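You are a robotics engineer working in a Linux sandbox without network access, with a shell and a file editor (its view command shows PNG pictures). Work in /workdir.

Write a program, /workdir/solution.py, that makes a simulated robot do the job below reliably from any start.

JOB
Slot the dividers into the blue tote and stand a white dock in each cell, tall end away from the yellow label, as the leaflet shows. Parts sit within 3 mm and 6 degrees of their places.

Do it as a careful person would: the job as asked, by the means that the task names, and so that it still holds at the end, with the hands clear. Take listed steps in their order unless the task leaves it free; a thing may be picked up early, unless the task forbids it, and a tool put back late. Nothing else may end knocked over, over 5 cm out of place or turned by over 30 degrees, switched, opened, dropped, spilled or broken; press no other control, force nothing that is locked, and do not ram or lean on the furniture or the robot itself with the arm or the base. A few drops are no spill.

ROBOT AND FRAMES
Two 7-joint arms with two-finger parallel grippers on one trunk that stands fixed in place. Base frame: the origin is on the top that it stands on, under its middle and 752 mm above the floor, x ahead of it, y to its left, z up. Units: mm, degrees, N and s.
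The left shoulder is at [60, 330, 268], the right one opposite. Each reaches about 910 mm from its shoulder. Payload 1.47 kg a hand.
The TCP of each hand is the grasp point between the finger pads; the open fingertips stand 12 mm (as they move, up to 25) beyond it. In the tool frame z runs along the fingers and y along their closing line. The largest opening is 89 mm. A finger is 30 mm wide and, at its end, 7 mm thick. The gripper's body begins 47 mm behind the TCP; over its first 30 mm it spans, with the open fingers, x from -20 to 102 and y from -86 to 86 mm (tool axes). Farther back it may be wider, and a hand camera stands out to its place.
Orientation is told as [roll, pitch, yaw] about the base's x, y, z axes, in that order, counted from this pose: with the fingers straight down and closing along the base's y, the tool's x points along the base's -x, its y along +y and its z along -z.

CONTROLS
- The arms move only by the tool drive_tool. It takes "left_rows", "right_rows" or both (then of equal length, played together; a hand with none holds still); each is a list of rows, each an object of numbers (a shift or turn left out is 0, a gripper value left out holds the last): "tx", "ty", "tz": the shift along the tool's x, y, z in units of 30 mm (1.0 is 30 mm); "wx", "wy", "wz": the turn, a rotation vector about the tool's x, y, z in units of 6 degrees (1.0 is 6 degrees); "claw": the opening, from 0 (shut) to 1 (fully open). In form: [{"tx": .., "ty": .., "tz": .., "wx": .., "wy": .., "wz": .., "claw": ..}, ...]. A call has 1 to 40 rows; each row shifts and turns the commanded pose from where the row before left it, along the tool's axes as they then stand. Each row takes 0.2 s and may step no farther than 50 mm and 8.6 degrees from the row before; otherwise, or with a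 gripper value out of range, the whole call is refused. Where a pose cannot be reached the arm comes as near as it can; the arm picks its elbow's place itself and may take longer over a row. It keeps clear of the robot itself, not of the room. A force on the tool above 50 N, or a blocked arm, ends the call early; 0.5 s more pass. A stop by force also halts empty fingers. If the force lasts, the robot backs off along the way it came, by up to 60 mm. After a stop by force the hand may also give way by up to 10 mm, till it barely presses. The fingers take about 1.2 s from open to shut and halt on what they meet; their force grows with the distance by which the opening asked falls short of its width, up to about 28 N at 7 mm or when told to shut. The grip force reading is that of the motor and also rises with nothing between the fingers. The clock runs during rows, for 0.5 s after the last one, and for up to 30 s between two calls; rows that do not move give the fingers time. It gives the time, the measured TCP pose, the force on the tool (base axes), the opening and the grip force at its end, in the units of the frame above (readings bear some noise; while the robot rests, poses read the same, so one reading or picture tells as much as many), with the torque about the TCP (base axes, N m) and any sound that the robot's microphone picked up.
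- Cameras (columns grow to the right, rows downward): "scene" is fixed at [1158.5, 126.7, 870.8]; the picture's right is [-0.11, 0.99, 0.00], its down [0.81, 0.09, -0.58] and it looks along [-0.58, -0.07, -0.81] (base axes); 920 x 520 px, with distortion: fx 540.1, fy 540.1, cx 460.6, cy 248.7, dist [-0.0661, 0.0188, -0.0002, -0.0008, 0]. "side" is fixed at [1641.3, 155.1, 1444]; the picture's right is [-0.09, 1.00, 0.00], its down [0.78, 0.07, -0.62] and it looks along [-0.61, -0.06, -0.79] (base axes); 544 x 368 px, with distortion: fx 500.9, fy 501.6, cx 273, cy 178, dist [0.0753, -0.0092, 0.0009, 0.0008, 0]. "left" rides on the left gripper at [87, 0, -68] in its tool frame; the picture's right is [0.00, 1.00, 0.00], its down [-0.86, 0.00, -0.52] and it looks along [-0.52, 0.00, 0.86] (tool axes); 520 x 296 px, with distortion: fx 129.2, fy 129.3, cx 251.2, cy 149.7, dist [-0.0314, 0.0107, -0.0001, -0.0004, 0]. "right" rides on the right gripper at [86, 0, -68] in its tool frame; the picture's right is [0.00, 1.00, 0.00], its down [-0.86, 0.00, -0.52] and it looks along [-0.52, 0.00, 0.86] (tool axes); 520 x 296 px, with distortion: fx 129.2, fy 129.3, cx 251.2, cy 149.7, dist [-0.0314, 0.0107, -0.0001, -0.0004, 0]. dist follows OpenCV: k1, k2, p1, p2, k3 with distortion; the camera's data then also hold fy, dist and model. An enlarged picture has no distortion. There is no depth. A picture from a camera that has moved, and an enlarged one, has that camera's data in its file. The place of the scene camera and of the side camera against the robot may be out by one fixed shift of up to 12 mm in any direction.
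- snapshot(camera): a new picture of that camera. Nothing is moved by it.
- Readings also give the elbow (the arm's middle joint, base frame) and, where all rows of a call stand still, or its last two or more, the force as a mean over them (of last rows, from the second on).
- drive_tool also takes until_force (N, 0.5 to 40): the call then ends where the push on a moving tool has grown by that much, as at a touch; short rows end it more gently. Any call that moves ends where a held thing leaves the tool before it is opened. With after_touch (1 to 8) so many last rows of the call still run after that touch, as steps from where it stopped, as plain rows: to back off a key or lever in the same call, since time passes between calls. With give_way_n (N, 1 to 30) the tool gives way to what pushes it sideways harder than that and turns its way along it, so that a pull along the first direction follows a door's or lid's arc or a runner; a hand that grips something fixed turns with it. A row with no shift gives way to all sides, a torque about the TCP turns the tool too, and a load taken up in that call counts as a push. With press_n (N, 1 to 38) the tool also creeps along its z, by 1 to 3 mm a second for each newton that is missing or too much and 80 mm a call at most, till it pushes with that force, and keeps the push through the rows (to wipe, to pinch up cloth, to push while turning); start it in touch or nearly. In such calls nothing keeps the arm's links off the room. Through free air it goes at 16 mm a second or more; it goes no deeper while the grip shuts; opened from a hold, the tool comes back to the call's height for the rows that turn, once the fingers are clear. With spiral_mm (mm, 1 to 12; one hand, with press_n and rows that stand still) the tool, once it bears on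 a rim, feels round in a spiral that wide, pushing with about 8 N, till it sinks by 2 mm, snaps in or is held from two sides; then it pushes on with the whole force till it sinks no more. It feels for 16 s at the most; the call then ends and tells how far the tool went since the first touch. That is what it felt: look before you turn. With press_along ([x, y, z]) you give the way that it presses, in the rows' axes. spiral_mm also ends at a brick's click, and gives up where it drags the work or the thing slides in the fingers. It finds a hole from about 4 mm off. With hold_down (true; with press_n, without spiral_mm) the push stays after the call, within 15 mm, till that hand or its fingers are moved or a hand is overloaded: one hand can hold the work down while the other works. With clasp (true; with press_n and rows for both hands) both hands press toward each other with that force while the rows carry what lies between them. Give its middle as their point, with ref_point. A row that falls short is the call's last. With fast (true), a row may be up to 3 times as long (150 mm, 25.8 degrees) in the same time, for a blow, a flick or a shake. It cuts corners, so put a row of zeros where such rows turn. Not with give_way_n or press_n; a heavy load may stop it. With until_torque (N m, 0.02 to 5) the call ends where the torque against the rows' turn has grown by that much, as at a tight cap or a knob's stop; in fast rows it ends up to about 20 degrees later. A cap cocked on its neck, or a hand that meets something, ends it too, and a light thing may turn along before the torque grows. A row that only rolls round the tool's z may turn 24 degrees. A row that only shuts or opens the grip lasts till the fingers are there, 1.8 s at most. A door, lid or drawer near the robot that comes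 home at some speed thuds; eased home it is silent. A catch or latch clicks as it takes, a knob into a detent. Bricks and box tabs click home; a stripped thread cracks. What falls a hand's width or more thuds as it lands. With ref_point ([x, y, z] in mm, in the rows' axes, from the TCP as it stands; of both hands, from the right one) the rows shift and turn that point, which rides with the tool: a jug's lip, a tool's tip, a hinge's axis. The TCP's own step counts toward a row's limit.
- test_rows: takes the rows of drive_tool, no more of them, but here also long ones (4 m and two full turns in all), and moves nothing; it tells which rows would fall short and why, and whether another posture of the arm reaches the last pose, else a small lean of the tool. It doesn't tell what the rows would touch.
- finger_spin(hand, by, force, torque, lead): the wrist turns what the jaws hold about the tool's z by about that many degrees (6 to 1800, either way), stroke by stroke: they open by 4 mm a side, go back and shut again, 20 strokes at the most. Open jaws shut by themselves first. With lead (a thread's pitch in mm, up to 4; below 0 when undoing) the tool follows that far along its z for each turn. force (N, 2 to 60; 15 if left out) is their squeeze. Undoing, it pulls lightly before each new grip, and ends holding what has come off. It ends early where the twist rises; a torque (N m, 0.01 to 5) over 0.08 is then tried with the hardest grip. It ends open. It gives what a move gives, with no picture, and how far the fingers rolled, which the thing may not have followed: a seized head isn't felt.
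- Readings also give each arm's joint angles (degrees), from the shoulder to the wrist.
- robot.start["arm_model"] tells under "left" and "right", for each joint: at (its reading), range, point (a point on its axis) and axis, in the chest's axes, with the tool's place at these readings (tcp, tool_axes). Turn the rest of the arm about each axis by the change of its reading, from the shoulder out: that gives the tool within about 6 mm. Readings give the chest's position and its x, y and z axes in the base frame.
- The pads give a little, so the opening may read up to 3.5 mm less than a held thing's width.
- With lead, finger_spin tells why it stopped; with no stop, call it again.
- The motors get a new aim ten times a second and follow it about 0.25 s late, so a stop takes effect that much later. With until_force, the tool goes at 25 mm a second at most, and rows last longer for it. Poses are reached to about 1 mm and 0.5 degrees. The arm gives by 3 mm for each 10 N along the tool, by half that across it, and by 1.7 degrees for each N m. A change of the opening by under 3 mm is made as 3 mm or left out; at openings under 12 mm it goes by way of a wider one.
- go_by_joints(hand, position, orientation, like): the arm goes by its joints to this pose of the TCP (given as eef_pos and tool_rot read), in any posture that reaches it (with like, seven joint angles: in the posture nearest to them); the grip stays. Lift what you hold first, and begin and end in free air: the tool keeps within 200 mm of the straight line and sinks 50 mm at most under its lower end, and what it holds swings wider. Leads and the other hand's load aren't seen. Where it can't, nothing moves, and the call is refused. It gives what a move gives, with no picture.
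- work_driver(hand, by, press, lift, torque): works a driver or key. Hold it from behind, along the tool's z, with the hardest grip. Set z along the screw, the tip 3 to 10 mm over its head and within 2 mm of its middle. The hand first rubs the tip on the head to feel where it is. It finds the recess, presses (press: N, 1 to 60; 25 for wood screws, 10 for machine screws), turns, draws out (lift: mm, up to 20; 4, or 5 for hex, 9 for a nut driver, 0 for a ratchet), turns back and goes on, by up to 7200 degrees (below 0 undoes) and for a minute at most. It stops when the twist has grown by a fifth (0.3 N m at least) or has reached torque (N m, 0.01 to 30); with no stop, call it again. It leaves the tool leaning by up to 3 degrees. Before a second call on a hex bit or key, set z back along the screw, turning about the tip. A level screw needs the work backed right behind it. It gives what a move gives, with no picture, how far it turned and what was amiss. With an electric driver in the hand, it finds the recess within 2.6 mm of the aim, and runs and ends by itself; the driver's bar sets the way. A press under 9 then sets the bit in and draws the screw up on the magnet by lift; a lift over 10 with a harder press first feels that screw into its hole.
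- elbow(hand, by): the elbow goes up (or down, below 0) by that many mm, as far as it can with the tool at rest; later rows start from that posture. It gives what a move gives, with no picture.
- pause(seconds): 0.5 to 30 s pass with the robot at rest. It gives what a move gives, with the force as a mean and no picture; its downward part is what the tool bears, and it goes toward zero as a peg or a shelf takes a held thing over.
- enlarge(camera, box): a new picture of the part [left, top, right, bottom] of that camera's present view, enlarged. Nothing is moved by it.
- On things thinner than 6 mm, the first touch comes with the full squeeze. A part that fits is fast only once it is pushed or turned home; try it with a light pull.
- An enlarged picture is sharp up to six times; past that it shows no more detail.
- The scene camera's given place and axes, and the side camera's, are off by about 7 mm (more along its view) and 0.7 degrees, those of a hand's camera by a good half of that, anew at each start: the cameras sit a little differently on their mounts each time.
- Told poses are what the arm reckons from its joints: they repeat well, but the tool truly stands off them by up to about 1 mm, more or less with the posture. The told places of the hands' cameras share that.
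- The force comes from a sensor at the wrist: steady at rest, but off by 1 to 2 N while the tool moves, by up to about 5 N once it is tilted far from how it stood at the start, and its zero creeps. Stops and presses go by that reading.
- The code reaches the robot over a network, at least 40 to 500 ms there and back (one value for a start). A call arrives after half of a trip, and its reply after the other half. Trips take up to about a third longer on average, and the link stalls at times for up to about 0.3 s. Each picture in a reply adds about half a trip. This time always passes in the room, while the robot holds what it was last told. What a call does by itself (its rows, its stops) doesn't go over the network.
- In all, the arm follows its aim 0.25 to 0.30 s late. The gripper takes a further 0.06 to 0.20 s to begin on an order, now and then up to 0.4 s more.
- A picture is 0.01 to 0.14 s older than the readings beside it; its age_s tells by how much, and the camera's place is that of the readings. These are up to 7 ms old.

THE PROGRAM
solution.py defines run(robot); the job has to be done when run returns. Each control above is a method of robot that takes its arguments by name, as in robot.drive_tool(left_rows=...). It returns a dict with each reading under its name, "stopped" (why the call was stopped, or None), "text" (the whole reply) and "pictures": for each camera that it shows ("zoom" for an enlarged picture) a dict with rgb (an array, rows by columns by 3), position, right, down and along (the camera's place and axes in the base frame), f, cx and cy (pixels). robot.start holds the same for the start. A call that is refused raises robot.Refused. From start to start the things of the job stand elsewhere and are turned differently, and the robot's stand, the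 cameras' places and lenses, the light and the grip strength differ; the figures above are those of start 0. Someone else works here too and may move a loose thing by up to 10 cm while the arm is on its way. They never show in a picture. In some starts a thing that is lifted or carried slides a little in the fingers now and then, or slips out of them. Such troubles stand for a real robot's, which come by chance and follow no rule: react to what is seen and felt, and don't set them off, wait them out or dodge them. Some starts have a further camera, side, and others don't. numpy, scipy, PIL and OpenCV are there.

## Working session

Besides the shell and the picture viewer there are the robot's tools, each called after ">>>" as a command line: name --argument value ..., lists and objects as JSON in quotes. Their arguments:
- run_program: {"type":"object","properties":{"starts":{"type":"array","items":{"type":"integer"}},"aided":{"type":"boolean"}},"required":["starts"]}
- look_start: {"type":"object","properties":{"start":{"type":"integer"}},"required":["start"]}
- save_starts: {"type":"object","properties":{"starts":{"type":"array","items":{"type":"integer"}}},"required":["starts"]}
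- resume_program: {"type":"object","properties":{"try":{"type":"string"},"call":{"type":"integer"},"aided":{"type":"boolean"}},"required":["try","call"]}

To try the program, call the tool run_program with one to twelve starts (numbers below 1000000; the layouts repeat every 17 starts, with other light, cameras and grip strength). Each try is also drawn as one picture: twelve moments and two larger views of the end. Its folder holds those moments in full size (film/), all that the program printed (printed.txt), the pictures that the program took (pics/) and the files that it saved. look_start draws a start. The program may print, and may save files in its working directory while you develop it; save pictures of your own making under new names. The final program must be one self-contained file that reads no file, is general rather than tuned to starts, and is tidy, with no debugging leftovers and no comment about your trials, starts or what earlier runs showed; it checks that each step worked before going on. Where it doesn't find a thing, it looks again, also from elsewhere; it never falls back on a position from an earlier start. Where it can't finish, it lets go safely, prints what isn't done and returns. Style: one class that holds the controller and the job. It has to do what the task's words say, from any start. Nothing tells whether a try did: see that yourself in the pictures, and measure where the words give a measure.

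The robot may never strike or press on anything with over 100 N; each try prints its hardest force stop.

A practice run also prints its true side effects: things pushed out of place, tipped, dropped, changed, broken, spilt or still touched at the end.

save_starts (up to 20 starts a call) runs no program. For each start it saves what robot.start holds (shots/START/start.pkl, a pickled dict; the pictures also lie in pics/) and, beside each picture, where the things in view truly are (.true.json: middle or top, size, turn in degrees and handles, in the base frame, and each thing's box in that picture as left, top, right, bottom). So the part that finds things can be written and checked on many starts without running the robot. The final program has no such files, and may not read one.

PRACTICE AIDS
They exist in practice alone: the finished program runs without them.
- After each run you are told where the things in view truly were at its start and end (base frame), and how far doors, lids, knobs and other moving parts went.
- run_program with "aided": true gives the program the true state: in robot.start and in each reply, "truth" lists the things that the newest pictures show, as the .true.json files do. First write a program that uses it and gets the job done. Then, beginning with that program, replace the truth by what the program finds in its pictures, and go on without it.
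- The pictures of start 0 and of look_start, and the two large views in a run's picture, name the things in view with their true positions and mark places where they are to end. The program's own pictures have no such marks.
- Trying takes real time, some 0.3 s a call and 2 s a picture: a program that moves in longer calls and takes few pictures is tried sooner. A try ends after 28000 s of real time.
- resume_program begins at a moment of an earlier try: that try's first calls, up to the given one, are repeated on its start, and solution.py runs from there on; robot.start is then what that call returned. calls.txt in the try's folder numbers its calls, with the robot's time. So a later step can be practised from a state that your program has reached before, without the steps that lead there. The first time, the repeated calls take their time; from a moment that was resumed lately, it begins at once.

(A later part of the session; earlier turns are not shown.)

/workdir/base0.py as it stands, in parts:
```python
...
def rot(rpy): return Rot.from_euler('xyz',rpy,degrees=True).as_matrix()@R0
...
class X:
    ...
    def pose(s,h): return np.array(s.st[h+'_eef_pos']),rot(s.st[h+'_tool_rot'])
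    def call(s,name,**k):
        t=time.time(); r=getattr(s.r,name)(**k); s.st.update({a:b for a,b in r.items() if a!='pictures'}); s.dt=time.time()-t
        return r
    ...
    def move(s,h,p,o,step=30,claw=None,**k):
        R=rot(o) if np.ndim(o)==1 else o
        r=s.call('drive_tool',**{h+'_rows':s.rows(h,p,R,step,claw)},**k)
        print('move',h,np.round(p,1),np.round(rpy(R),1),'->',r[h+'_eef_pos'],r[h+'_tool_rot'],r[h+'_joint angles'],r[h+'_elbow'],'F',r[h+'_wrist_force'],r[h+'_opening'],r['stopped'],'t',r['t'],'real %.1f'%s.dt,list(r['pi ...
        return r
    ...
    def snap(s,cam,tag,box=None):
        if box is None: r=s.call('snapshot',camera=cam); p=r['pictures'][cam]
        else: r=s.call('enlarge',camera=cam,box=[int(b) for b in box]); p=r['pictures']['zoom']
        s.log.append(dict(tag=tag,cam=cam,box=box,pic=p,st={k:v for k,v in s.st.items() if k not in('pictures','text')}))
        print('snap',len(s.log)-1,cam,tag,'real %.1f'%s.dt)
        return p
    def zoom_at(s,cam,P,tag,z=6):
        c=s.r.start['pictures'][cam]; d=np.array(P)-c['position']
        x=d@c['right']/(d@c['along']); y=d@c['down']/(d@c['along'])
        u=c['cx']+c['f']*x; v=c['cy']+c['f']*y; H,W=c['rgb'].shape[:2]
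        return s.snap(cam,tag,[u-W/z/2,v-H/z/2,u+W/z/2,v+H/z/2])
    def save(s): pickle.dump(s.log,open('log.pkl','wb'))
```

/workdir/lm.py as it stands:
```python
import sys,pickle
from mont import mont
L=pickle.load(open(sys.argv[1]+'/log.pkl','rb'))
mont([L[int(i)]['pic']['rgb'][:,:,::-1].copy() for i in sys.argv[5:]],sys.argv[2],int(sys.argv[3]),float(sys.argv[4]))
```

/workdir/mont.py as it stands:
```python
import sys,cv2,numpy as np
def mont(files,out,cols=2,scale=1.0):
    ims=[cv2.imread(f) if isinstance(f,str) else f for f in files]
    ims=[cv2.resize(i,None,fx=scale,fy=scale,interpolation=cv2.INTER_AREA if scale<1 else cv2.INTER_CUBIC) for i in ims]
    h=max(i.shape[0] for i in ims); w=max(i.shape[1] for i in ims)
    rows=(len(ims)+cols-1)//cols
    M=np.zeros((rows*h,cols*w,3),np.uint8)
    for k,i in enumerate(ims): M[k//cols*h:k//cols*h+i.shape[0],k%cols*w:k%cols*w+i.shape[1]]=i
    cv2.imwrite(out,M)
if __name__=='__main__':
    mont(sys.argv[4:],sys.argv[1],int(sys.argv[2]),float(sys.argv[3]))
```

View /workdir/v/a.png

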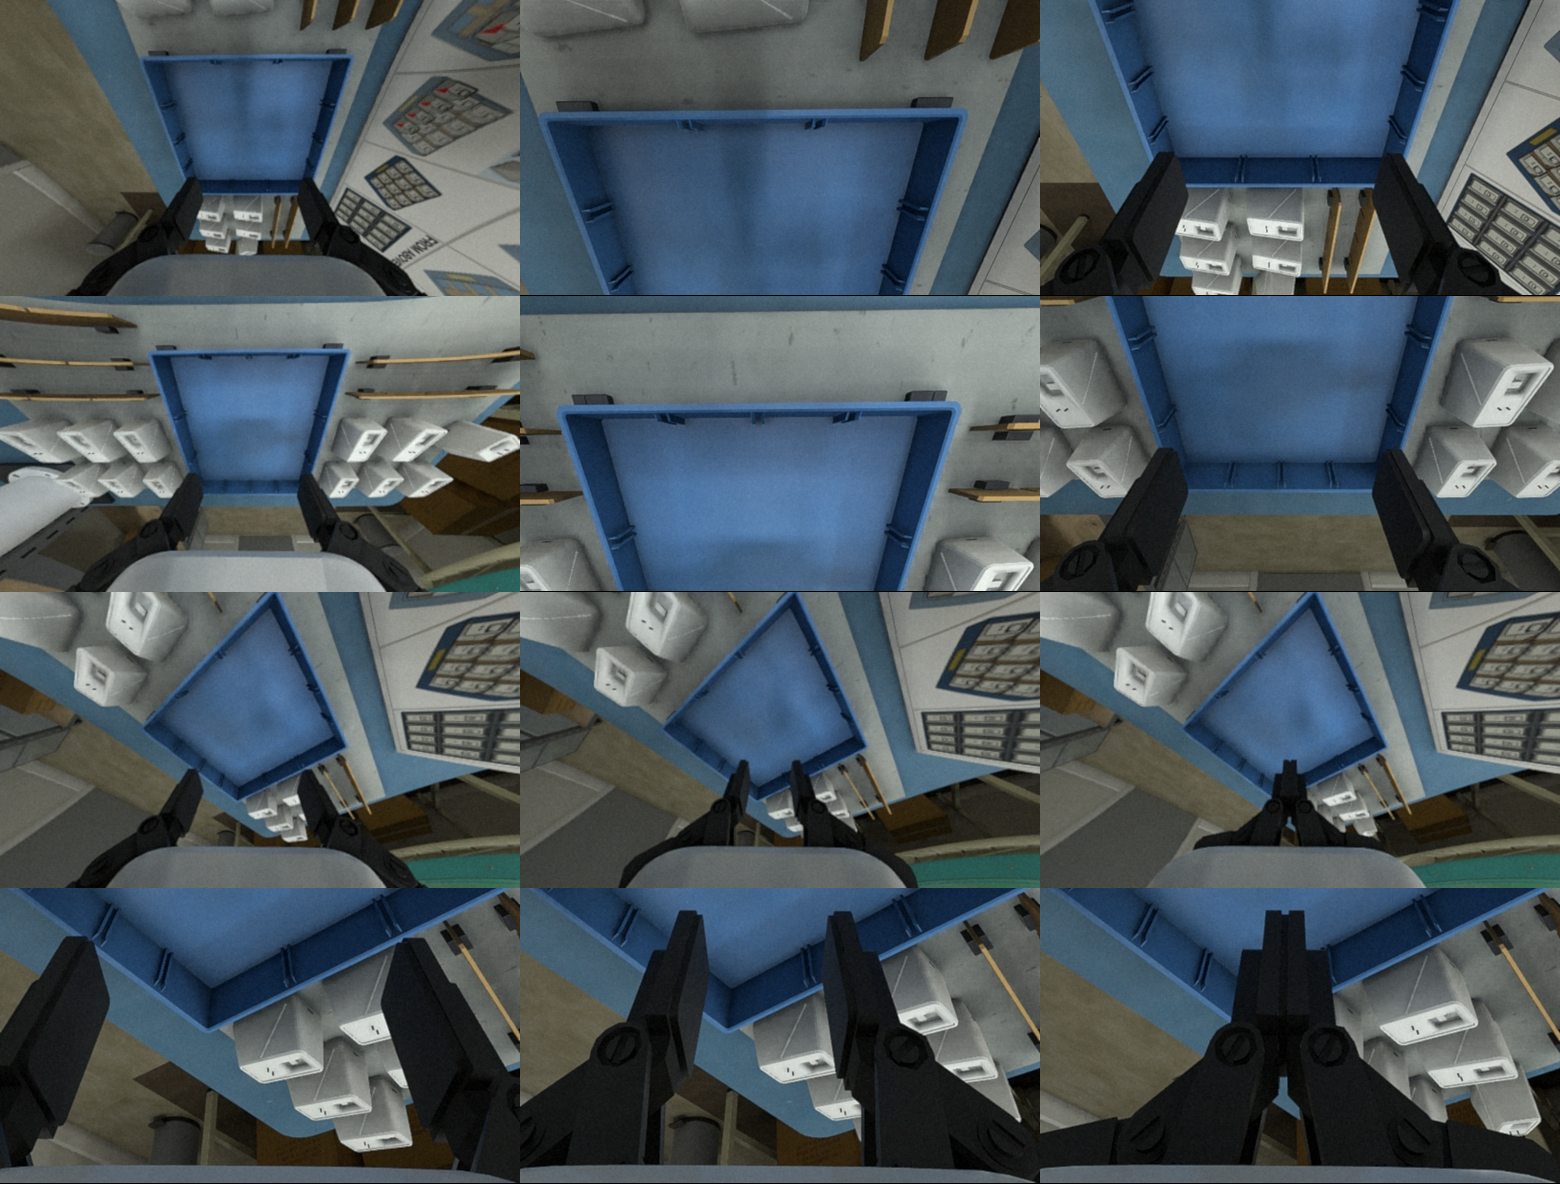

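View /workdir/v/b.png

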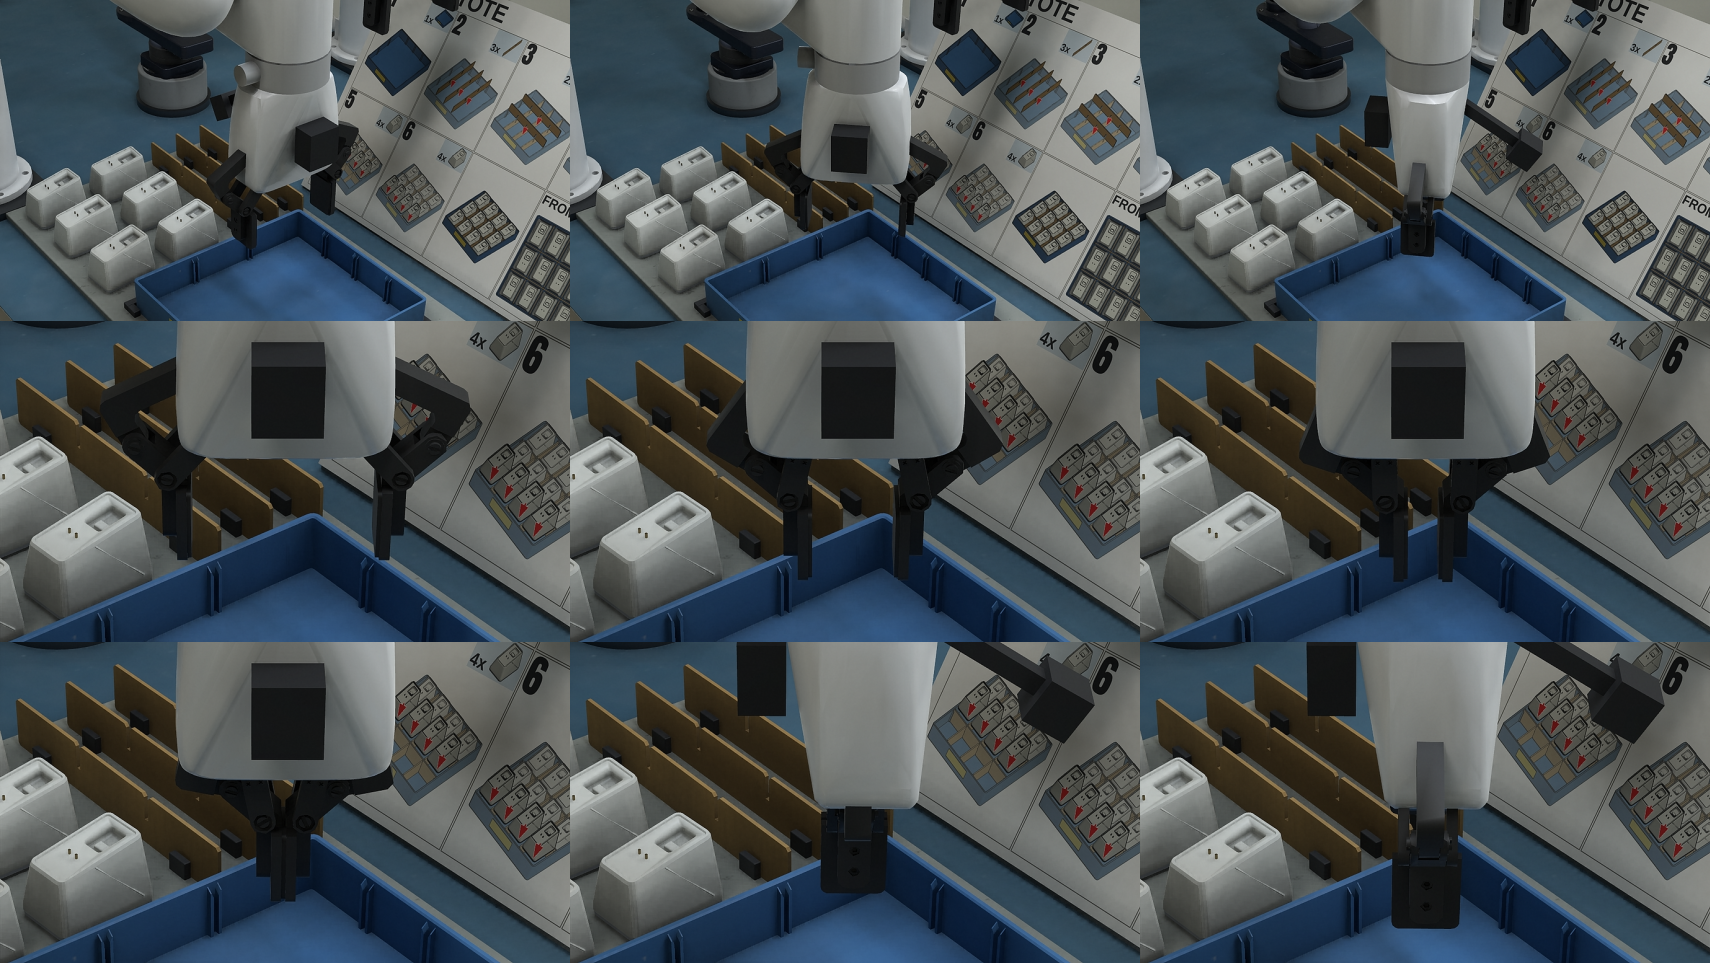

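```bash
cd /workdir && cat > kin0.py <<'E'
def axrot(a,t):
    K=np.array([[0,-a[2],a[1]],[a[2],0,-a[0]],[-a[1],a[0],0]])
    return np.eye(3)+np.sin(t)*K+(1-np.cos(t))*K@K
class Kin:
    def __init__(s,start,h):
        m=start['arm_model'][h]; s.at=np.array(m['at']); s.c=np.array(start['chest position'])
        s.P=np.array(m['point'])+s.c; s.A=np.array(m['axis']); s.A/=np.linalg.norm(s.A,axis=1)[:,None]
        s.tcp=np.array(m['tcp'])+s.c; s.R=Rot.from_matrix(np.array(m['tool_axes']).T).as_matrix(); s.rng=np.array(m['range']); s.sg=1 if h=='right' else -1
    def fk(s,q):
        R=np.eye(3); t=np.zeros(3); P=[];A=[]
        for i in range(7):
            P.append(R@s.P[i]+t); A.append(R@s.A[i])
            Ri=axrot(s.A[i],np.radians(q[i]-s.at[i])); t=t+R@(s.P[i]-Ri@s.P[i]); R=R@Ri
        return R@s.tcp+t,R@s.R,np.array(P),np.array(A)
    def ik(s,p,R,q,w=np.ones(7),n=60):
        q=np.array(q,float)
        for _ in range(n):
            p0,Ra,P,A=s.fk(q)
            e=np.r_[(p-p0)/300,Rot.from_matrix(R@Ra.T).as_rotvec()]
            if np.linalg.norm(e)<1e-5: break
            J=np.vstack([np.cross(A,p0-P).T/300,A.T])*w
            d=w*(J.T@np.linalg.solve(J@J.T+1e-4*np.eye(6),e)); d*=min(1,0.3/np.abs(d).max())
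            q+=np.degrees(d)
        return q,np.linalg.norm(e)
    def nice(s,p,R):
        p=np.array(p,float); az=np.degrees(np.arctan2(*(p-s.P[0])[1::-1])); yaw=np.degrees(np.arctan2(-R[0,1],R[1,1]))
        q,e=s.ik(p,R,[s.sg*az,20,0,100,0,60,s.sg*((az-yaw)%360-180)],np.array([1,1,0,1,1,1,1.]))
        q[6]=(q[6]+180)%360-180
        return q,e
E
cat base0.py kin0.py > lib0.py; python3 -c "
from lib0 import *
np.set_printoptions(precision=1,suppress=True)
st=pickle.load(open('shots/3/start.pkl','rb')); K=Kin(st,'right')
L=pickle.load(open('runs/004_start3/log.pkl','rb'))
print(K.fk(np.zeros(7)))
q=np.array(st['right_joint angles']); print(q)
seq=[([480,-230,250],0,[98.2, -34.3, -70.7, 119.9, -33.3, 75.7, -139.5])]+[([500,-190,130],y,L[i]['st']['right_joint angles']) for y,i in ((0,0),(-45,4),(-90,8),(-135,12),(-180,16),(-37,20))]
for p,y,qt in seq:
    p0,Ra,_,_=K.fk(q); w=Rot.from_matrix(rot([0,0,y])@Ra.T).as_rotvec()
    for f in np.linspace(0,1,30): q,e=K.ik(p0+(np.array(p)-p0)*f,Rot.from_rotvec(w*f).as_matrix()@Ra,q)
    print(q,qt,K.fk(qt)[0]); q=np.array(qt)
for p in ([500,-190,130],[300,-190,130],[740,-190,130]): print(K.nice(p,rot([0,0,-90])))
K=Kin(st,'left'); print(K.nice([400,0,130],rot([0,0,-90])))
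"
cat lib0.py - > solution.py <<'E'
def run(robot):
    x=X(robot); h='right'; K=Kin(robot.start,h)
    def go(p,o,K=K,h=h):
        q,e=K.nice(p,rot(o))
        try:
            r=x.call('go_by_joints',hand=h,position=[float(v) for v in p],orientation=[float(v) for v in o],like=[float(v) for v in q])
            print('GO',p,o,np.round(q,1),'%.4f'%e,'->',r[h+'_eef_pos'],r[h+'_tool_rot'],r[h+'_joint angles'],r['t'],'real %.1f'%x.dt,r['stopped'],[l for l in r['text'].split('\n') if not l.startswith(('left_','right_','chest','t:'))])
        except robot.Refused as ex: print('REFUSED',p,o,np.round(q,1),ex)
    def hz(P,tag,z):
        p,R=x.pose(h); c=R.T@(np.array(P)-p)-[86,0,-68]
        a=c@[-.5174,0,.8558]; u=251.2+129.2*c[1]/a; v=149.7+129.2*(c@[-.8558,0,-.5174])/a
        try: x.snap(h,tag,[u-260/z,v-148/z,u+260/z,v+148/z])
        except robot.Refused as ex: print('REF',ex,u,v)
    go([300,500,420],[0,0,90],Kin(robot.start,'left'),'left')
    go([480,-230,250],[0,0,-90])
    for p,o in (([500,-190,130],[0,0,-90]),([500,-190,90],[0,0,-180]),([500,-190,130],[0,0,90]),([520,-190,90],[0,0,-10]),([520,-190,110],[0,25,-10]),([480,-190,110],[0,-20,-180]),([500,-220,110],[25,0,-90]),([500,-220,110],[-25,0,-90]),([500,-220,220],[0,0,-90])):
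        go(p,o); x.snap(h,'tote'); x.snap(h,'tote',[130,0,390,148]); x.snap(h,'tote',[130,100,390,248])
    go([480,-220,70],[0,0,-90])
    for P in ([500,-80,30],[450,-80,30],[550,-80,30],[400,-150,30],[600,-150,30],[400,-80,36]): hz(P,'rib',6)
    x.snap(h,'tote'); x.snap(h,'tote',[130,0,390,148])
    D=[667,-287,30]
    for p,o in (([667,-287,75],[0,0,-90]),([667,-350,75],[0,0,-90]),([667,-287,75],[0,0,-180]),([600,-287,75],[0,0,-180]),([667,-287,75],[0,0,90]),([667,-220,75],[0,0,90]),([667,-400,40],[0,-10,90])):
        go([p[0],p[1],130],o); x.move(h,p,o); x.snap(h,'dock'); hz(D,'dock',3.2)
    x.move(h,[667,-400,130],[0,0,90])
    for p,o in (([720,-180,100],[0,0,-90]),([300,-170,100],[0,0,-90])):
        go(p,o); x.snap(h,'div'); x.snap(h,'div',[130,0,390,148])
    go([300,-400,300],[0,0,-90])
    for P,z in (([667,-287,24],6),([743,-199,24],6),([850,-200,24],6),([500,-190,20],3),([260,-93,17],4),([740,-110,17],3.5),([500,30,130],1.7)):
        x.zoom_at('scene',P,'sc',z)
    x.snap('scene','sc'); x.snap('side','sc');x.zoom_at('side',[500,-100,60],'sc',1.8)
    x.save()
E
```

```text
(array([ -40.9, -329.9, 1150.3]), array([[-1.,  0., -0.],
       [-0., -1., -0.],
       [-0., -0.,  1.]]), array([[  60. , -329.8,  268.1],
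       [  60. , -329.8,  268.1],
       [  60. , -329.8,  561.1],
       [ 112.5, -329.8,  561.1],
       [  35.1, -329.8,  903.6],
       [  35.1, -329.8,  903.6],
       [ -40.9, -329.9, 1000.5]]), array([[ 0.,  0.,  1.],
       [-0.,  1.,  0.],
       [ 0., -0.,  1.],
       [-0.,  1.,  0.],
       [ 0., -0.,  1.],
       [-0.,  1.,  0.],
       [-0., -0.,  1.]]))
[  74.5  -51.6  -50.6  126.3  -37.4   91.8 -144.2]
[  98.1  -34.7  -70.6  120.   -33.6   75.7 -139.3] [98.2, -34.3, -70.7, 119.9, -33.3, 75.7, -139.5] [ 479.7 -229.4  249.9]
[ 121.4  -32.9  -97.6  124.7  -39.6   57.5 -133.6] [121.7, -32.3, -98.0, 124.5, -38.9, 57.4, -134.0] [ 500.7 -190.2  130.8]
[ 125.   -22.7 -103.8  125.8  -28.4   52.1  -96.5] [124.2, -23.7, -102.8, 125.9, -29.5, 52.3, -96.0] [ 499.7 -189.5  130.1]
[ 130.8  -16.1 -110.9  126.5  -20.    49.4  -57.6] [130.1, -16.4, -110.2, 126.5, -20.4, 49.3, -57.1] [ 500.6 -189.7  130.6]
[ 137.6  -12.3 -118.4  126.8  -14.6   48.2  -16.6] [138.0, -12.3, -118.8, 126.7, -14.5, 48.4, -16.5] [ 499.6 -189.9  129.8]
[ 144.2  -10.2 -125.5  126.9  -11.2   47.7   26. ] [143.2, -10.3, -124.3, 126.9, -11.5, 47.9, 26.0] [ 499.4 -189.5  130.6]
[ 123.2  -26.6 -101.   125.4  -33.    54.  -101.3] [123.4, -24.0, -101.9, 126.2, -30.2, 52.3, -103.1] [ 498.9 -189.7  130.4]
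(array([ 17.6,   5.9,   0. , 127.1,  -0. ,  46.9, -72.4]), np.float64(8.819372514966781e-06))
(array([ 30.2, -31. ,   0. , 162.6,   0. ,  48.4, -59.8]), np.float64(1.646435395794362e-07))
(array([ 11.6,  53.9,   0. ,  52.4,  -0. ,  73.7, -78.4]), np.float64(1.2120431252620661e-06))
(array([ 44.2,   8.1,   0. , 124.4,  -0. ,  47.5, 134.2]), np.float64(3.6279865030218607e-06))
```

>>> run_program --starts '[3]'

```text
start 3: the program ran to its end; ended at 66 s after 93 calls; force stops 0; side effects: none; picture: runs/006_start3/film.png
truly, at the start (base frame, mm): long divider middle [260.0, -131.0, 17.0], turned 0.0 degrees; long divider middle [260.0, -93.0, 17.0], turned 0.0 degrees; long divider middle [260.0, -55.0, 17.0], turned 0.0 degrees; cross divider middle [740.0, -131.0, 17.0], turned 0.0 degrees; cross divider middle [740.0, -93.0, 17.0], turned 0.0 degrees; white charging dock middle [333.0, -287.0, 24.0], turned 4.0 degrees; white charging dock middle [253.0, -287.0, 24.0], turned 0.0 degrees; white charging dock middle [181.0, -287.0, 24.0], turned 3.0 degrees; white charging dock middle [332.0, -199.0, 24.0], turned 4.0 degrees; white charging dock middle [256.0, -199.0, 24.0], turned 1.0 degrees; white charging dock middle [180.0, -199.0, 24.0], turned -3.0 degrees; white charging dock middle [667.0, -287.0, 24.0], turned 1.0 degrees; white charging dock middle [743.0, -287.0, 24.0], turned 3.0 degrees; white charging dock middle [821.0, -287.0, 24.0], turned 4.0 degrees; white charging dock middle [667.0, -199.0, 24.0], turned 3.0 degrees; white charging dock middle [743.0, -199.0, 24.0], turned -2.0 degrees
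truly, at the end (base frame, mm): long divider middle [260.0, -131.0, 17.0], turned 0.0 degrees; long divider middle [260.0, -93.0, 17.0], turned 0.0 degrees; long divider middle [260.0, -55.0, 17.0], turned 0.0 degrees; cross divider middle [740.0, -131.0, 17.0], turned 0.0 degrees; cross divider middle [740.0, -93.0, 17.0], turned 0.0 degrees; white charging dock middle [333.0, -287.0, 24.0], turned 4.0 degrees; white charging dock middle [253.0, -287.0, 24.0], turned 0.0 degrees; white charging dock middle [181.0, -287.0, 24.0], turned 3.0 degrees; white charging dock middle [332.0, -199.0, 24.0], turned 4.0 degrees; white charging dock middle [256.0, -199.0, 24.0], turned 1.0 degrees; white charging dock middle [180.0, -199.0, 24.0], turned -3.0 degrees; white charging dock middle [667.0, -287.0, 24.0], turned 1.0 degrees; white charging dock middle [743.0, -287.0, 24.0], turned 3.0 degrees; white charging dock middle [821.0, -287.0, 24.0], turned 4.0 degrees; white charging dock middle [667.0, -199.0, 24.0], turned 3.0 degrees; white charging dock middle [743.0, -199.0, 24.0], turned -2.0 degrees
ht dock real 0.2
GO [667, -287, 130] [0, 0, 90] [ 4.  32.   0.  89.4 -0.  58.6 94. ] 0.0000 -> [667.0, -287.0, 130.2] [0.0, -0.2, 90.2] [4.8, 32.0, -1.1, 89.4, 0.9, 58.7, 93.3] 46.0 real 1.3 None []
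move right [ 667 -287   75] [ 0.  0. 90.] -> [667.2, -287.2, 75.1] [-0.1, 0.1, 89.7] [5.3, 36.2, -1.4, 92.1, 0.9, 51.6, 93.8] [275.0, -312.0, 472.9] F [0.2, 0.2, 0.1] 88.8 None t 47.3 real 0.9 []
snap 39 right dock real 0.5
snap 40 right dock real 0.3
GO [667, -220, 130] [0, 0, 90] [ 10.3  33.7   0.   86.7  -0.   59.7 100.3] 0.0000 -> [667.2, -221.4, 130.0] [0.1, -0.1, 90.0] [10.7, 33.7, -0.7, 86.5, 0.5, 59.8, 99.8] 49.2 real 0.8 None []
move right [ 667 -220   75] [ 0.  0. 90.] -> [667.4, -218.0, 75.7] [0.1, -0.1, 90.0] [11.1, 38.0, -0.8, 89.0, 0.8, 53.1, 100.0] [277.9, -288.1, 467.0] F [0.1, 0.2, -0.3] 88.8 None t 51.1 real 0.8 []
snap 41 right dock real 0.6
snap 42 right dock real 0.3
GO [667, -400, 130] [0, -10, 90] [-9.9 33.9  0.  86.4 11.2 62.  74.6] 0.0000 -> [667.5, -400.5, 130.6] [0.1, -10.3, 90.0] [-9.9, 34.0, -0.2, 86.0, 11.5, 62.3, 74.4] 52.6 real 0.7 None []
move right [ 667 -400   40] [  0. -10.  90.] -> [666.9, -400.2, 40.0] [-0.2, -9.9, 90.1] [-9.5, 41.2, 0.0, 90.0, 12.7, 51.0, 72.2] [289.0, -368.0, 453.9] F [-0.4, 0.0, -0.2] 88.8 None t 54.0 real 0.7 []
snap 43 right dock real 0.4
snap 44 right dock real 0.3
move right [ 667 -400  130] [ 0.  0. 90.] -> [667.0, -399.2, 129.9] [0.3, 0.0, 90.0] [-2.1, 32.8, -5.6, 88.2, 3.4, 59.4, 81.5] [262.0, -343.0, 486.2] F [-0.1, -0.2, -0.6] 88.8 None t 55.6 real 0.7 []
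GO [720, -180, 100] [0, 0, -90] [ 12.8  49.5   0.   65.   -0.   65.5 -77.2] 0.0000 -> [719.7, -179.8, 99.9] [-0.1, -0.1, -89.9] [12.1, 49.6, 1.3, 64.8, -1.2, 65.7, -76.7] 59.5 real 2.0 None []
snap 45 right div real 0.7
snap 46 right div real 0.3
GO [300, -170, 100] [0, 0, -90] [ 33.7 -23.4   0.  163.1   0.   40.3 -56.3] 0.0000 -> [299.8, -169.7, 100.4] [0.1, -0.1, -89.9] [32.4, -23.5, 1.6, 163.0, 0.8, 40.4, -56.9] 62.4 real 1.5 None []
snap 47 right div real 0.4
snap 48 right div real 0.3
GO [300, -400, 300] [0, 0, -90] [ -16.3  -46.2    0.   142.7    0.    83.4 -106.3] 0.0000 -> [300.5, -399.5, 299.5] [-0.1, -0.2, -90.0] [-16.0, -46.1, 0.1, 142.7, -0.2, 83.4, -105.9] 65.2 real 1.2 None []
snap 49 scene sc real 0.9
snap 50 scene sc real 0.5
snap 51 scene sc real 0.6
snap 52 scene sc real 0.6
snap 53 scene sc real 0.7
snap 54 scene sc real 0.5
snap 55 scene sc real 0.7
snap 56 scene sc real 0.7
snap 57 side sc real 0.3
snap 58 side sc real 0.4
```

```bash
cd /workdir && grep -E "REF|^GO" runs/006_start3/printed.txt | head -13 | sed 's/\[[-0-9. ]*\] 0.0000//' | cut -c1-200; grep snap runs/006_start3/printed.txt | awk '{printf "%s:%s ",$2,$4}'; python3 lm.py runs/006_start3 v/a.png 3 1 21 22 24 32 34 36 38 42 44
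```

```text
GO [300, 500, 420] [0, 0, 90]  -> [299.1, 500.6, 420.2] [-0.1, 0.0, 90.1] [-33.7, -32.1, -1.2, 114.4, -0.5, 97.7, -124.7] 1.9 real 1.1 None []
GO [480, -230, 250] [0, 0, -90]  -> [480.7, -229.7, 249.4] [0.1, 0.1, -90.4] [14.3, -7.9, -0.9, 122.0, 0.0, 65.8, -76.2] 4.0 real 1.1 None []
GO [500, -190, 130] [0, 0, -90]  -> [499.6, -189.9, 130.0] [-0.1, 0.1, -89.8] [16.2, 5.9, 1.4, 127.1, -0.1, 47.0, -72.5] 5.4 real 0.7 None []
GO [500, -190, 90] [0, 0, -180]  -> [499.7, -190.3, 89.7] [-0.1, 0.0, -180.0] [17.1, 10.3, 0.5, 129.3, 0.1, 40.3, 17.5] 8.2 real 1.3 None []
GO [500, -190, 130] [0, 0, 90]  -> [499.8, -189.8, 129.8] [-0.2, 0.0, 89.8] [23.6, 5.8, -6.0, 127.4, 0.8, 46.6, 107.3] 11.0 real 1.3 None []
GO [520, -190, 90] [0, 0, -10]  -> [520.0, -190.1, 90.0] [-0.1, 0.1, -9.9] [14.9, 13.5, 2.1, 124.8, -0.8, 41.9, -152.6] 17.2 real 2.8 None []
GO [520, -190, 110] [0, 25, -10]  -> [519.9, -190.6, 109.6] [0.0, 25.2, -10.0] [10.8, 28.0, 1.9, 98.0, 8.7, 77.5, -160.9] 18.9 real 0.8 None []
GO [480, -190, 110] [0, -20, -180]  -> [479.9, -189.7, 109.5] [0.2, -19.9, 179.8] [18.4, 18.1, -2.7, 112.5, 6.4, 68.9, 12.5] 23.4 real 2.2 None []
GO [500, -220, 110] [25, 0, -90]  -> [499.6, -220.3, 110.5] [25.1, -0.2, -90.0] [14.6, -1.2, -3.4, 149.5, -35.3, 8.6, -44.9] 25.7 real 1.0 None []
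GO [500, -220, 110] [-25, 0, -90]  -> [500.3, -219.5, 110.5] [-24.9, -0.1, -89.8] [11.2, 24.2, 0.6, 103.5, 4.7, 76.8, -80.4] 28.4 real 1.3 None []
GO [500, -220, 220] [0, 0, -90]  -> [499.6, -220.4, 219.9] [-0.2, 0.1, -89.9] [12.8, -2.4, 1.1, 121.1, 0.2, 61.5, -76.3] 30.0 real 0.8 None []
GO [480, -220, 70] [0, 0, -90]  -> [479.8, -219.2, 69.5] [-0.1, -0.2, -89.9] [13.0, 8.7, 1.8, 135.6, -0.7, 35.8, -74.8] 31.5 real 0.7 None []
REF -78 is not a number from 0 to 296 292.6235293512606 -54.208786594538594
0:tote 1:tote 2:tote 3:tote 4:tote 5:tote 6:tote 7:tote 8:tote 9:tote 10:tote 11:tote 12:tote 13:tote 14:tote 15:tote 16:tote 17:tote 18:tote 19:tote 20:tote 21:tote 22:tote 23:tote 24:tote 25:tote 26:tote 27:rib 28:rib 29:tote 30:tote 31:dock 32:dock 33:dock 34:dock 35:dock 36:dock 37:dock 38:dock 39:dock 40:dock 41:dock 42:dock 43:dock 44:dock 45:div 46:div 47:div 48:div 49:sc 50:sc 51:sc 52:sc 53:sc 54:sc 55:sc 56:sc 57:sc 58:sc 
```

View /workdir/v/a.png

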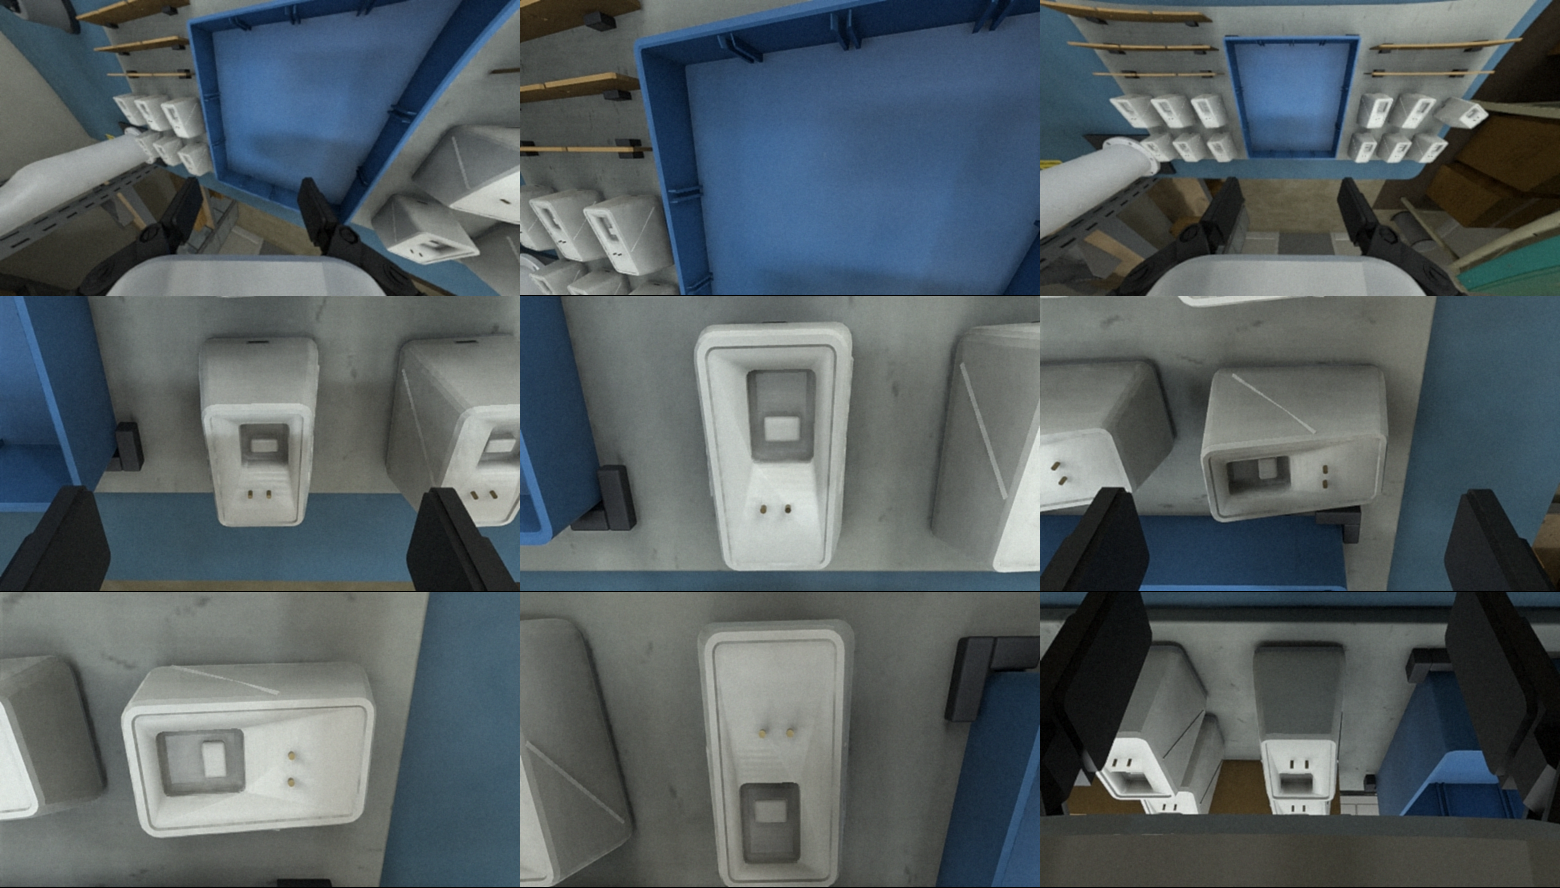

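```bash
cd /workdir && cat > vis0.py <<'E'
import cv2, pickle, numpy as np
from types import SimpleNamespace as NS
from scipy.spatial.transform import Rotation as Rot
from scipy.optimize import least_squares
from scipy.ndimage import map_coordinates, gaussian_filter1d
np.set_printoptions(precision=2,suppress=True,linewidth=200)
def mkview(p,cam):
    R=Rot.from_matrix(np.array([p['right'],p['down'],p['along']]).T).as_matrix()
    return NS(cam=cam,img=np.asarray(p['rgb'],np.float32),pos=np.array(p['position'],float),R=R,f=np.array([p['f'],p.get('fy',p['f'])]),c=np.array([p['cx'],p['cy']]),dist=np.array(p.get('dist',np.zeros(5))))
def campose(v,k): return v.pos+v.R@k[:3], v.R@Rot.from_rotvec(np.radians(k[3:6])).as_matrix()
OFF=[0.0]
def project(v,k,P):
    pos,R=campose(v,k); q=(P-pos)@R; z=np.maximum(q[...,2],1e-3); x=q[...,0]/z; y=q[...,1]/z
    k1,k2,p1,p2,k3=v.dist; r=x*x+y*y; g=1+r*(k1+r*(k2+r*k3))
    return np.stack([x*g+2*p1*x*y+p2*(r+2*x*x),y*g+p1*(r+2*y*y)+2*p2*x*y],-1)*v.f+v.c+OFF[0]
def ray(v,k,uv):
    pos,R=campose(v,k)
    xy=cv2.undistortPointsIter((np.array(uv,float)-OFF[0]).reshape(-1,1,2),np.array([[v.f[0],0,v.c[0]],[0,v.f[1],v.c[1]],[0,0,1]]),v.dist,None,None,(3,50,1e-9)).reshape(-1,2)
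    d=np.c_[xy,np.ones(len(xy))]@R.T
    return pos,d/np.linalg.norm(d,axis=1)[:,None]
def Rz(a): return Rot.from_euler('z',a,degrees=True).as_matrix()
def edges(v,k,ch,P,T,N,reach,sign=1):
    """channel falls along N"""
    uv=project(v,k,P); t=project(v,k,P+T*.5)-uv; t/=np.linalg.norm(t,axis=1)[:,None]+1e-9
    n=np.c_[-t[:,1],t[:,0]]; n*=np.sign(((project(v,k,P+N*.5)-uv)*n).sum(1))[:,None]
    s=np.arange(-reach-2,reach+2.01,.25); H,W=ch.shape
    g=uv[:,None,None]+s[None,:,None,None]*n[:,None,None]+np.arange(-2,2.1)[None,None,:,None]*t[:,None,None]
    pr=map_coordinates(ch,[g[...,1],g[...,0]],order=1,mode='nearest').mean(2)
    d=-gaussian_filter1d(pr,2.5,axis=1,order=1)[:,8:-8]*4; s=s[8:-8]
    d=d*sign if sign else abs(d)
    i=d.argmax(1); ok=(i>0)&(i<len(s)-1); i=np.clip(i,1,len(s)-2); r=np.arange(len(i))
    a,b,c=d[r,i-1],d[r,i],d[r,i+1]; o=s[i]+.125*(a-c)/np.minimum(a-2*b+c,-1e-9)
    ok&=(uv[:,0]>4)&(uv[:,0]<W-5)&(uv[:,1]>4)&(uv[:,1]<H-5)
    return uv+o[:,None]*n,n,b,ok
def draw(v,k,lines,scale=2,col=(0,0,255)):
    im=cv2.resize(v.img[:,:,::-1].astype(np.uint8),None,fx=scale,fy=scale,interpolation=cv2.INTER_CUBIC)
    for P in lines:
        uv=(project(v,k,np.array(P,float))+.5)*scale-.5
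        cv2.polylines(im,[np.clip(uv*16,-1e6,1e6).astype(np.int32)],False,col,1,cv2.LINE_AA,4)
    return im
E
cat > cal0.py <<'E'
from vis0 import *
L=pickle.load(open('runs/006_start3/log.pkl','rb'))
V=[mkview(l['pic'],l['cam']) for l in L]
def rim(x):
    a,b,t=x[4:7]; out=[]
    for inner in (0,1):
        for nx,ny in ((1,0),(-1,0),(0,1),(0,-1)):
            N=np.array([nx,ny,0.]); T=np.array([-ny,nx,0.])
            for s in np.linspace(-92,92,40): out.append((N*((a if nx else b)-t*inner)+T*s,T,N*(1-2*inner),[inner]*3))
    o=np.array(out); R=Rz(x[3])
    return o[:,0]@R.T+x[:3],o[:,1]@R.T,o[:,2]@R.T,o[:,3,0]>0
sl={'right':slice(7,13),'scene':slice(13,19),'side':slice(19,25)}
if __name__=='__main__':
  x=np.r_[500,-190,38,0,104,112,2.5,np.zeros(18),0,0,0,0]
  ids=list(range(27))+[29,30,52,58]
  for reach in (10,6,3,2,2):
    M=[]
    P,T,N,inn=rim(x)
    for i in ids:
        v=V[i]; k=x[sl[v.cam]]
        m,n,g,ok=edges(v,k,v.img[...,2]-v.img[...,0],P,T,N,reach*(3 if v.cam=='scene' and reach>3 else 1))
        d=campose(v,k)[0]-P
        ok&=(g>3)&(~inn|((d*N).sum(1)/d[:,2]>.15))
        if reach>3: ok&=~inn
        M.append((v,m[ok],n[ok],ok))
    def res(x):
        P=rim(x)[0]
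        return [((project(v,x[sl[v.cam]],P[ok])+(x[25:27] if v.dist.any() else x[27:29])-m)*n).sum(1) for v,m,n,ok in M]
    def f(x): return np.concatenate(res(x)+[x[7:25]/np.tile([4,4,4,.4,.4,.4],3),[x[6]-2.5],x[25:]])
    x=least_squares(f,x,loss='soft_l1' if reach>3 else 'cauchy',f_scale=.4).x; print(x)
  for i,r,mm in zip(ids,res(x),M): print(i,len(r),'%.2f'%np.median(abs(r)),'%.2f %.2f'%(np.median(r[inn[mm[3]]]),np.median(r[~inn[mm[3]]])),end=' | ')
  np.save('cal3.npy',x)
E
time python3 cal0.py
```

```text
[ 499.49 -195.14   39.66    0.28  105.12  112.29    2.5     2.87   -2.25   -3.09   -0.05   -0.41   -0.29    0.06    7.12   -0.15   -0.15    0.02   -0.28   -0.41   -1.62   18.92    0.48    0.17
   -0.38   -0.39   -0.03   -0.39   -0.22]
[ 499.52 -195.06   39.69    0.44  105.04  112.25    2.5     2.51   -2.24   -3.04   -0.07   -0.32   -0.42    2.      6.74    0.12   -0.18   -0.09   -0.39    0.66   -0.61   24.74    0.51    0.16
   -0.24   -0.44   -0.02   -0.47   -0.12]
[ 499.53 -195.09   39.26    0.42  105.21  112.38    4.36    2.58   -2.71   -2.83   -0.07   -0.34   -0.4     1.27    7.7    -1.42   -0.13   -0.05   -0.37    0.58    0.45   23.13    0.57    0.16
   -0.21   -0.44   -0.36   -0.43   -0.58]
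[ 499.51 -195.09   39.22    0.39  105.23  112.41    4.39    2.58   -2.7    -2.83   -0.06   -0.36   -0.38    0.76    7.62   -1.66   -0.13   -0.03   -0.35    0.38    0.21   21.9     0.56    0.17
   -0.24   -0.48   -0.34   -0.48   -0.6 ]
[ 499.51 -195.09   39.22    0.39  105.24  112.42    4.4     2.59   -2.7    -2.84   -0.06   -0.36   -0.38    0.75    7.62   -1.72   -0.13   -0.03   -0.35    0.38    0.2    21.8     0.56    0.17
   -0.24   -0.48   -0.35   -0.48   -0.62]
0 200 0.24 -0.70 -0.07 | 1 116 0.15 0.17 0.12 | 2 157 0.25 0.14 -0.07 | 3 202 0.19 -0.43 -0.05 | 4 85 0.16 -0.04 0.02 | 5 157 0.28 -0.21 0.16 | 6 235 0.37 -0.87 -0.22 | 7 120 0.40 0.38 0.38 | 8 177 0.34 -0.12 -0.13 | 9 235 0.30 -0.08 -0.20 | 10 69 0.17 0.29 0.06 | 11 142 0.22 0.13 -0.21 | 12 265 0.29 -0.33 -0.21 | 13 136 0.21 0.45 0.11 | 14 164 0.28 0.26 0.25 | 15 164 0.24 -0.30 -0.10 | 16 44 0.20 0.10 -0.20 | 17 161 0.21 -0.77 -0.11 | 18 178 0.28 -0.26 -0.14 | 19 54 0.59 -0.63 0.44 | 20 119 0.40 -0.51 0.31 | 21 206 0.53 -0.38 -0.12 | 22 74 0.37 0.15 -0.41 | 23 104 0.29 -0.14 -0.12 | 24 259 0.24 -0.80 -0.18 | 25 222 0.22 0.34 0.05 | 26 151 0.15 -0.01 -0.10 | 29 178 0.25 -0.33 -0.16 | 30 21 0.13 -0.07 0.14 | 52 240 0.05 -0.06 -0.02 | 58 207 0.15 -1.42 -0.04 | 
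real	0m5.147s
user	0m8.668s
sys	0m0.243s
```

```bash
cd /workdir && sed -i 's/OFF=\[0.0\]/OFF=[-0.5]/' vis0.py && sed -i 's/\[x\[6\]-2.5\],x\[25:\]\]/[x[6]-2.5],x[25:]*100]/; s/ids=list(range(27))+\[29,30,52,58\]/ids=[i for i in range(27) if i%3]+[30,52]/' cal0.py && python3 cal0.py | tail -3 | cut -c1-900 && cat > m1.py <<'E'
from cal0 import *
import json
x=np.load('cal3.npy'); C=np.r_[x[:2],x[2]]; R=Rz(x[3])
def load(f,cam):
    p=json.load(open(f+'.json')); p['rgb']=cv2.imread(f+'.png')[:,:,::-1]; return mkview(p,cam)
def hit(v,uv,axis,val):
    o,d=ray(v,x[sl[v.cam]],uv); o=R.T@(o-C); d=d@R
    return o+d*((val-o[axis])/d[:,axis])[:,None]
def rect(v,axis,val,r0,r1,s=10):
    ax=[a for a in range(3) if a!=axis]
    a,b=np.meshgrid(np.arange(r0[0],r0[1],1/s),np.arange(r1[1],r1[0],-1/s)); P=np.zeros(a.shape+(3,)); P[...,axis]=val; P[...,ax[0]]=a; P[...,ax[1]]=b
    uv=project(v,x[sl[v.cam]],P@R.T+C).astype(np.float32)
    im=cv2.remap(v.img,uv[...,0],uv[...,1],cv2.INTER_CUBIC); im=np.clip(im[:,:,::-1]*1.6,0,255).astype(np.uint8).copy()
    st=10 if s>3 else 50
    for g in range(int(np.ceil(r0[0]/st)*st),int(r0[1]),st): 
        c=int((g-r0[0])*s); cv2.line(im,(c,0),(c,10),(0,255,255)); cv2.putText(im,str(g),(c-10,22),0,.35,(0,255,255))
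    for g in range(int(np.ceil(r1[0]/st)*st),int(r1[1]),st): 
        c=int((r1[1]-g)*s); cv2.line(im,(0,c),(10,c),(0,255,255)); cv2.putText(im,str(g),(12,c+4),0,.35,(0,255,255))
    return im
if __name__=='__main__':
    from mont import mont
    v7=load('runs/003_start3/pics/007_zoom','scene');v8=load('runs/003_start3/pics/008_zoom','scene');v9=load('runs/003_start3/pics/009_zoom','scene')
    mont([rect(v7,0,-96.8,(-60,60),(-42,8),12)[:,:], rect(v8,1,62.5-1.2,(120,360),(-45,5),6),rect(v9,1,141.5-1.2,(-360,-120),(-45,5),6)],'v/a.png',1,1)
    im=cv2.imread('v/a.png'); cv2.imwrite('v/a.png',np.vstack([im[:900],im[1200:1500]]))
E
python3 m1.py
```

```text
[ 499.55 -195.06   39.37    0.4   105.12  112.29    4.23    2.69   -2.59   -2.88   -0.08   -0.38   -0.4     0.92    7.53   -0.92   -0.13   -0.03   -0.36   -0.      0.     -0.      0.      0.
    0.      0.      0.     -0.      0.  ]
1 116 0.11 -0.00 0.07 | 2 159 0.24 0.03 -0.15 | 4 85 0.19 -0.22 0.07 | 5 176 0.36 -0.52 0.08 | 7 119 0.27 0.16 0.23 | 8 178 0.28 -0.19 -0.16 | 10 93 0.14 1.07 -0.06 | 11 142 0.26 0.03 -0.29 | 13 136 0.13 0.17 0.07 | 14 168 0.17 0.13 0.11 | 16 44 0.25 0.00 -0.31 | 17 162 0.26 -0.83 -0.17 | 19 68 0.81 -0.81 0.32 | 20 129 0.44 -0.74 0.22 | 22 92 0.46 0.25 -0.42 | 23 125 0.41 -0.33 -0.04 | 25 222 0.20 0.19 -0.00 | 26 153 0.18 -0.08 -0.17 | 30 21 0.25 -0.40 0.01 | 52 240 0.10 -0.17 -0.06 | 
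```

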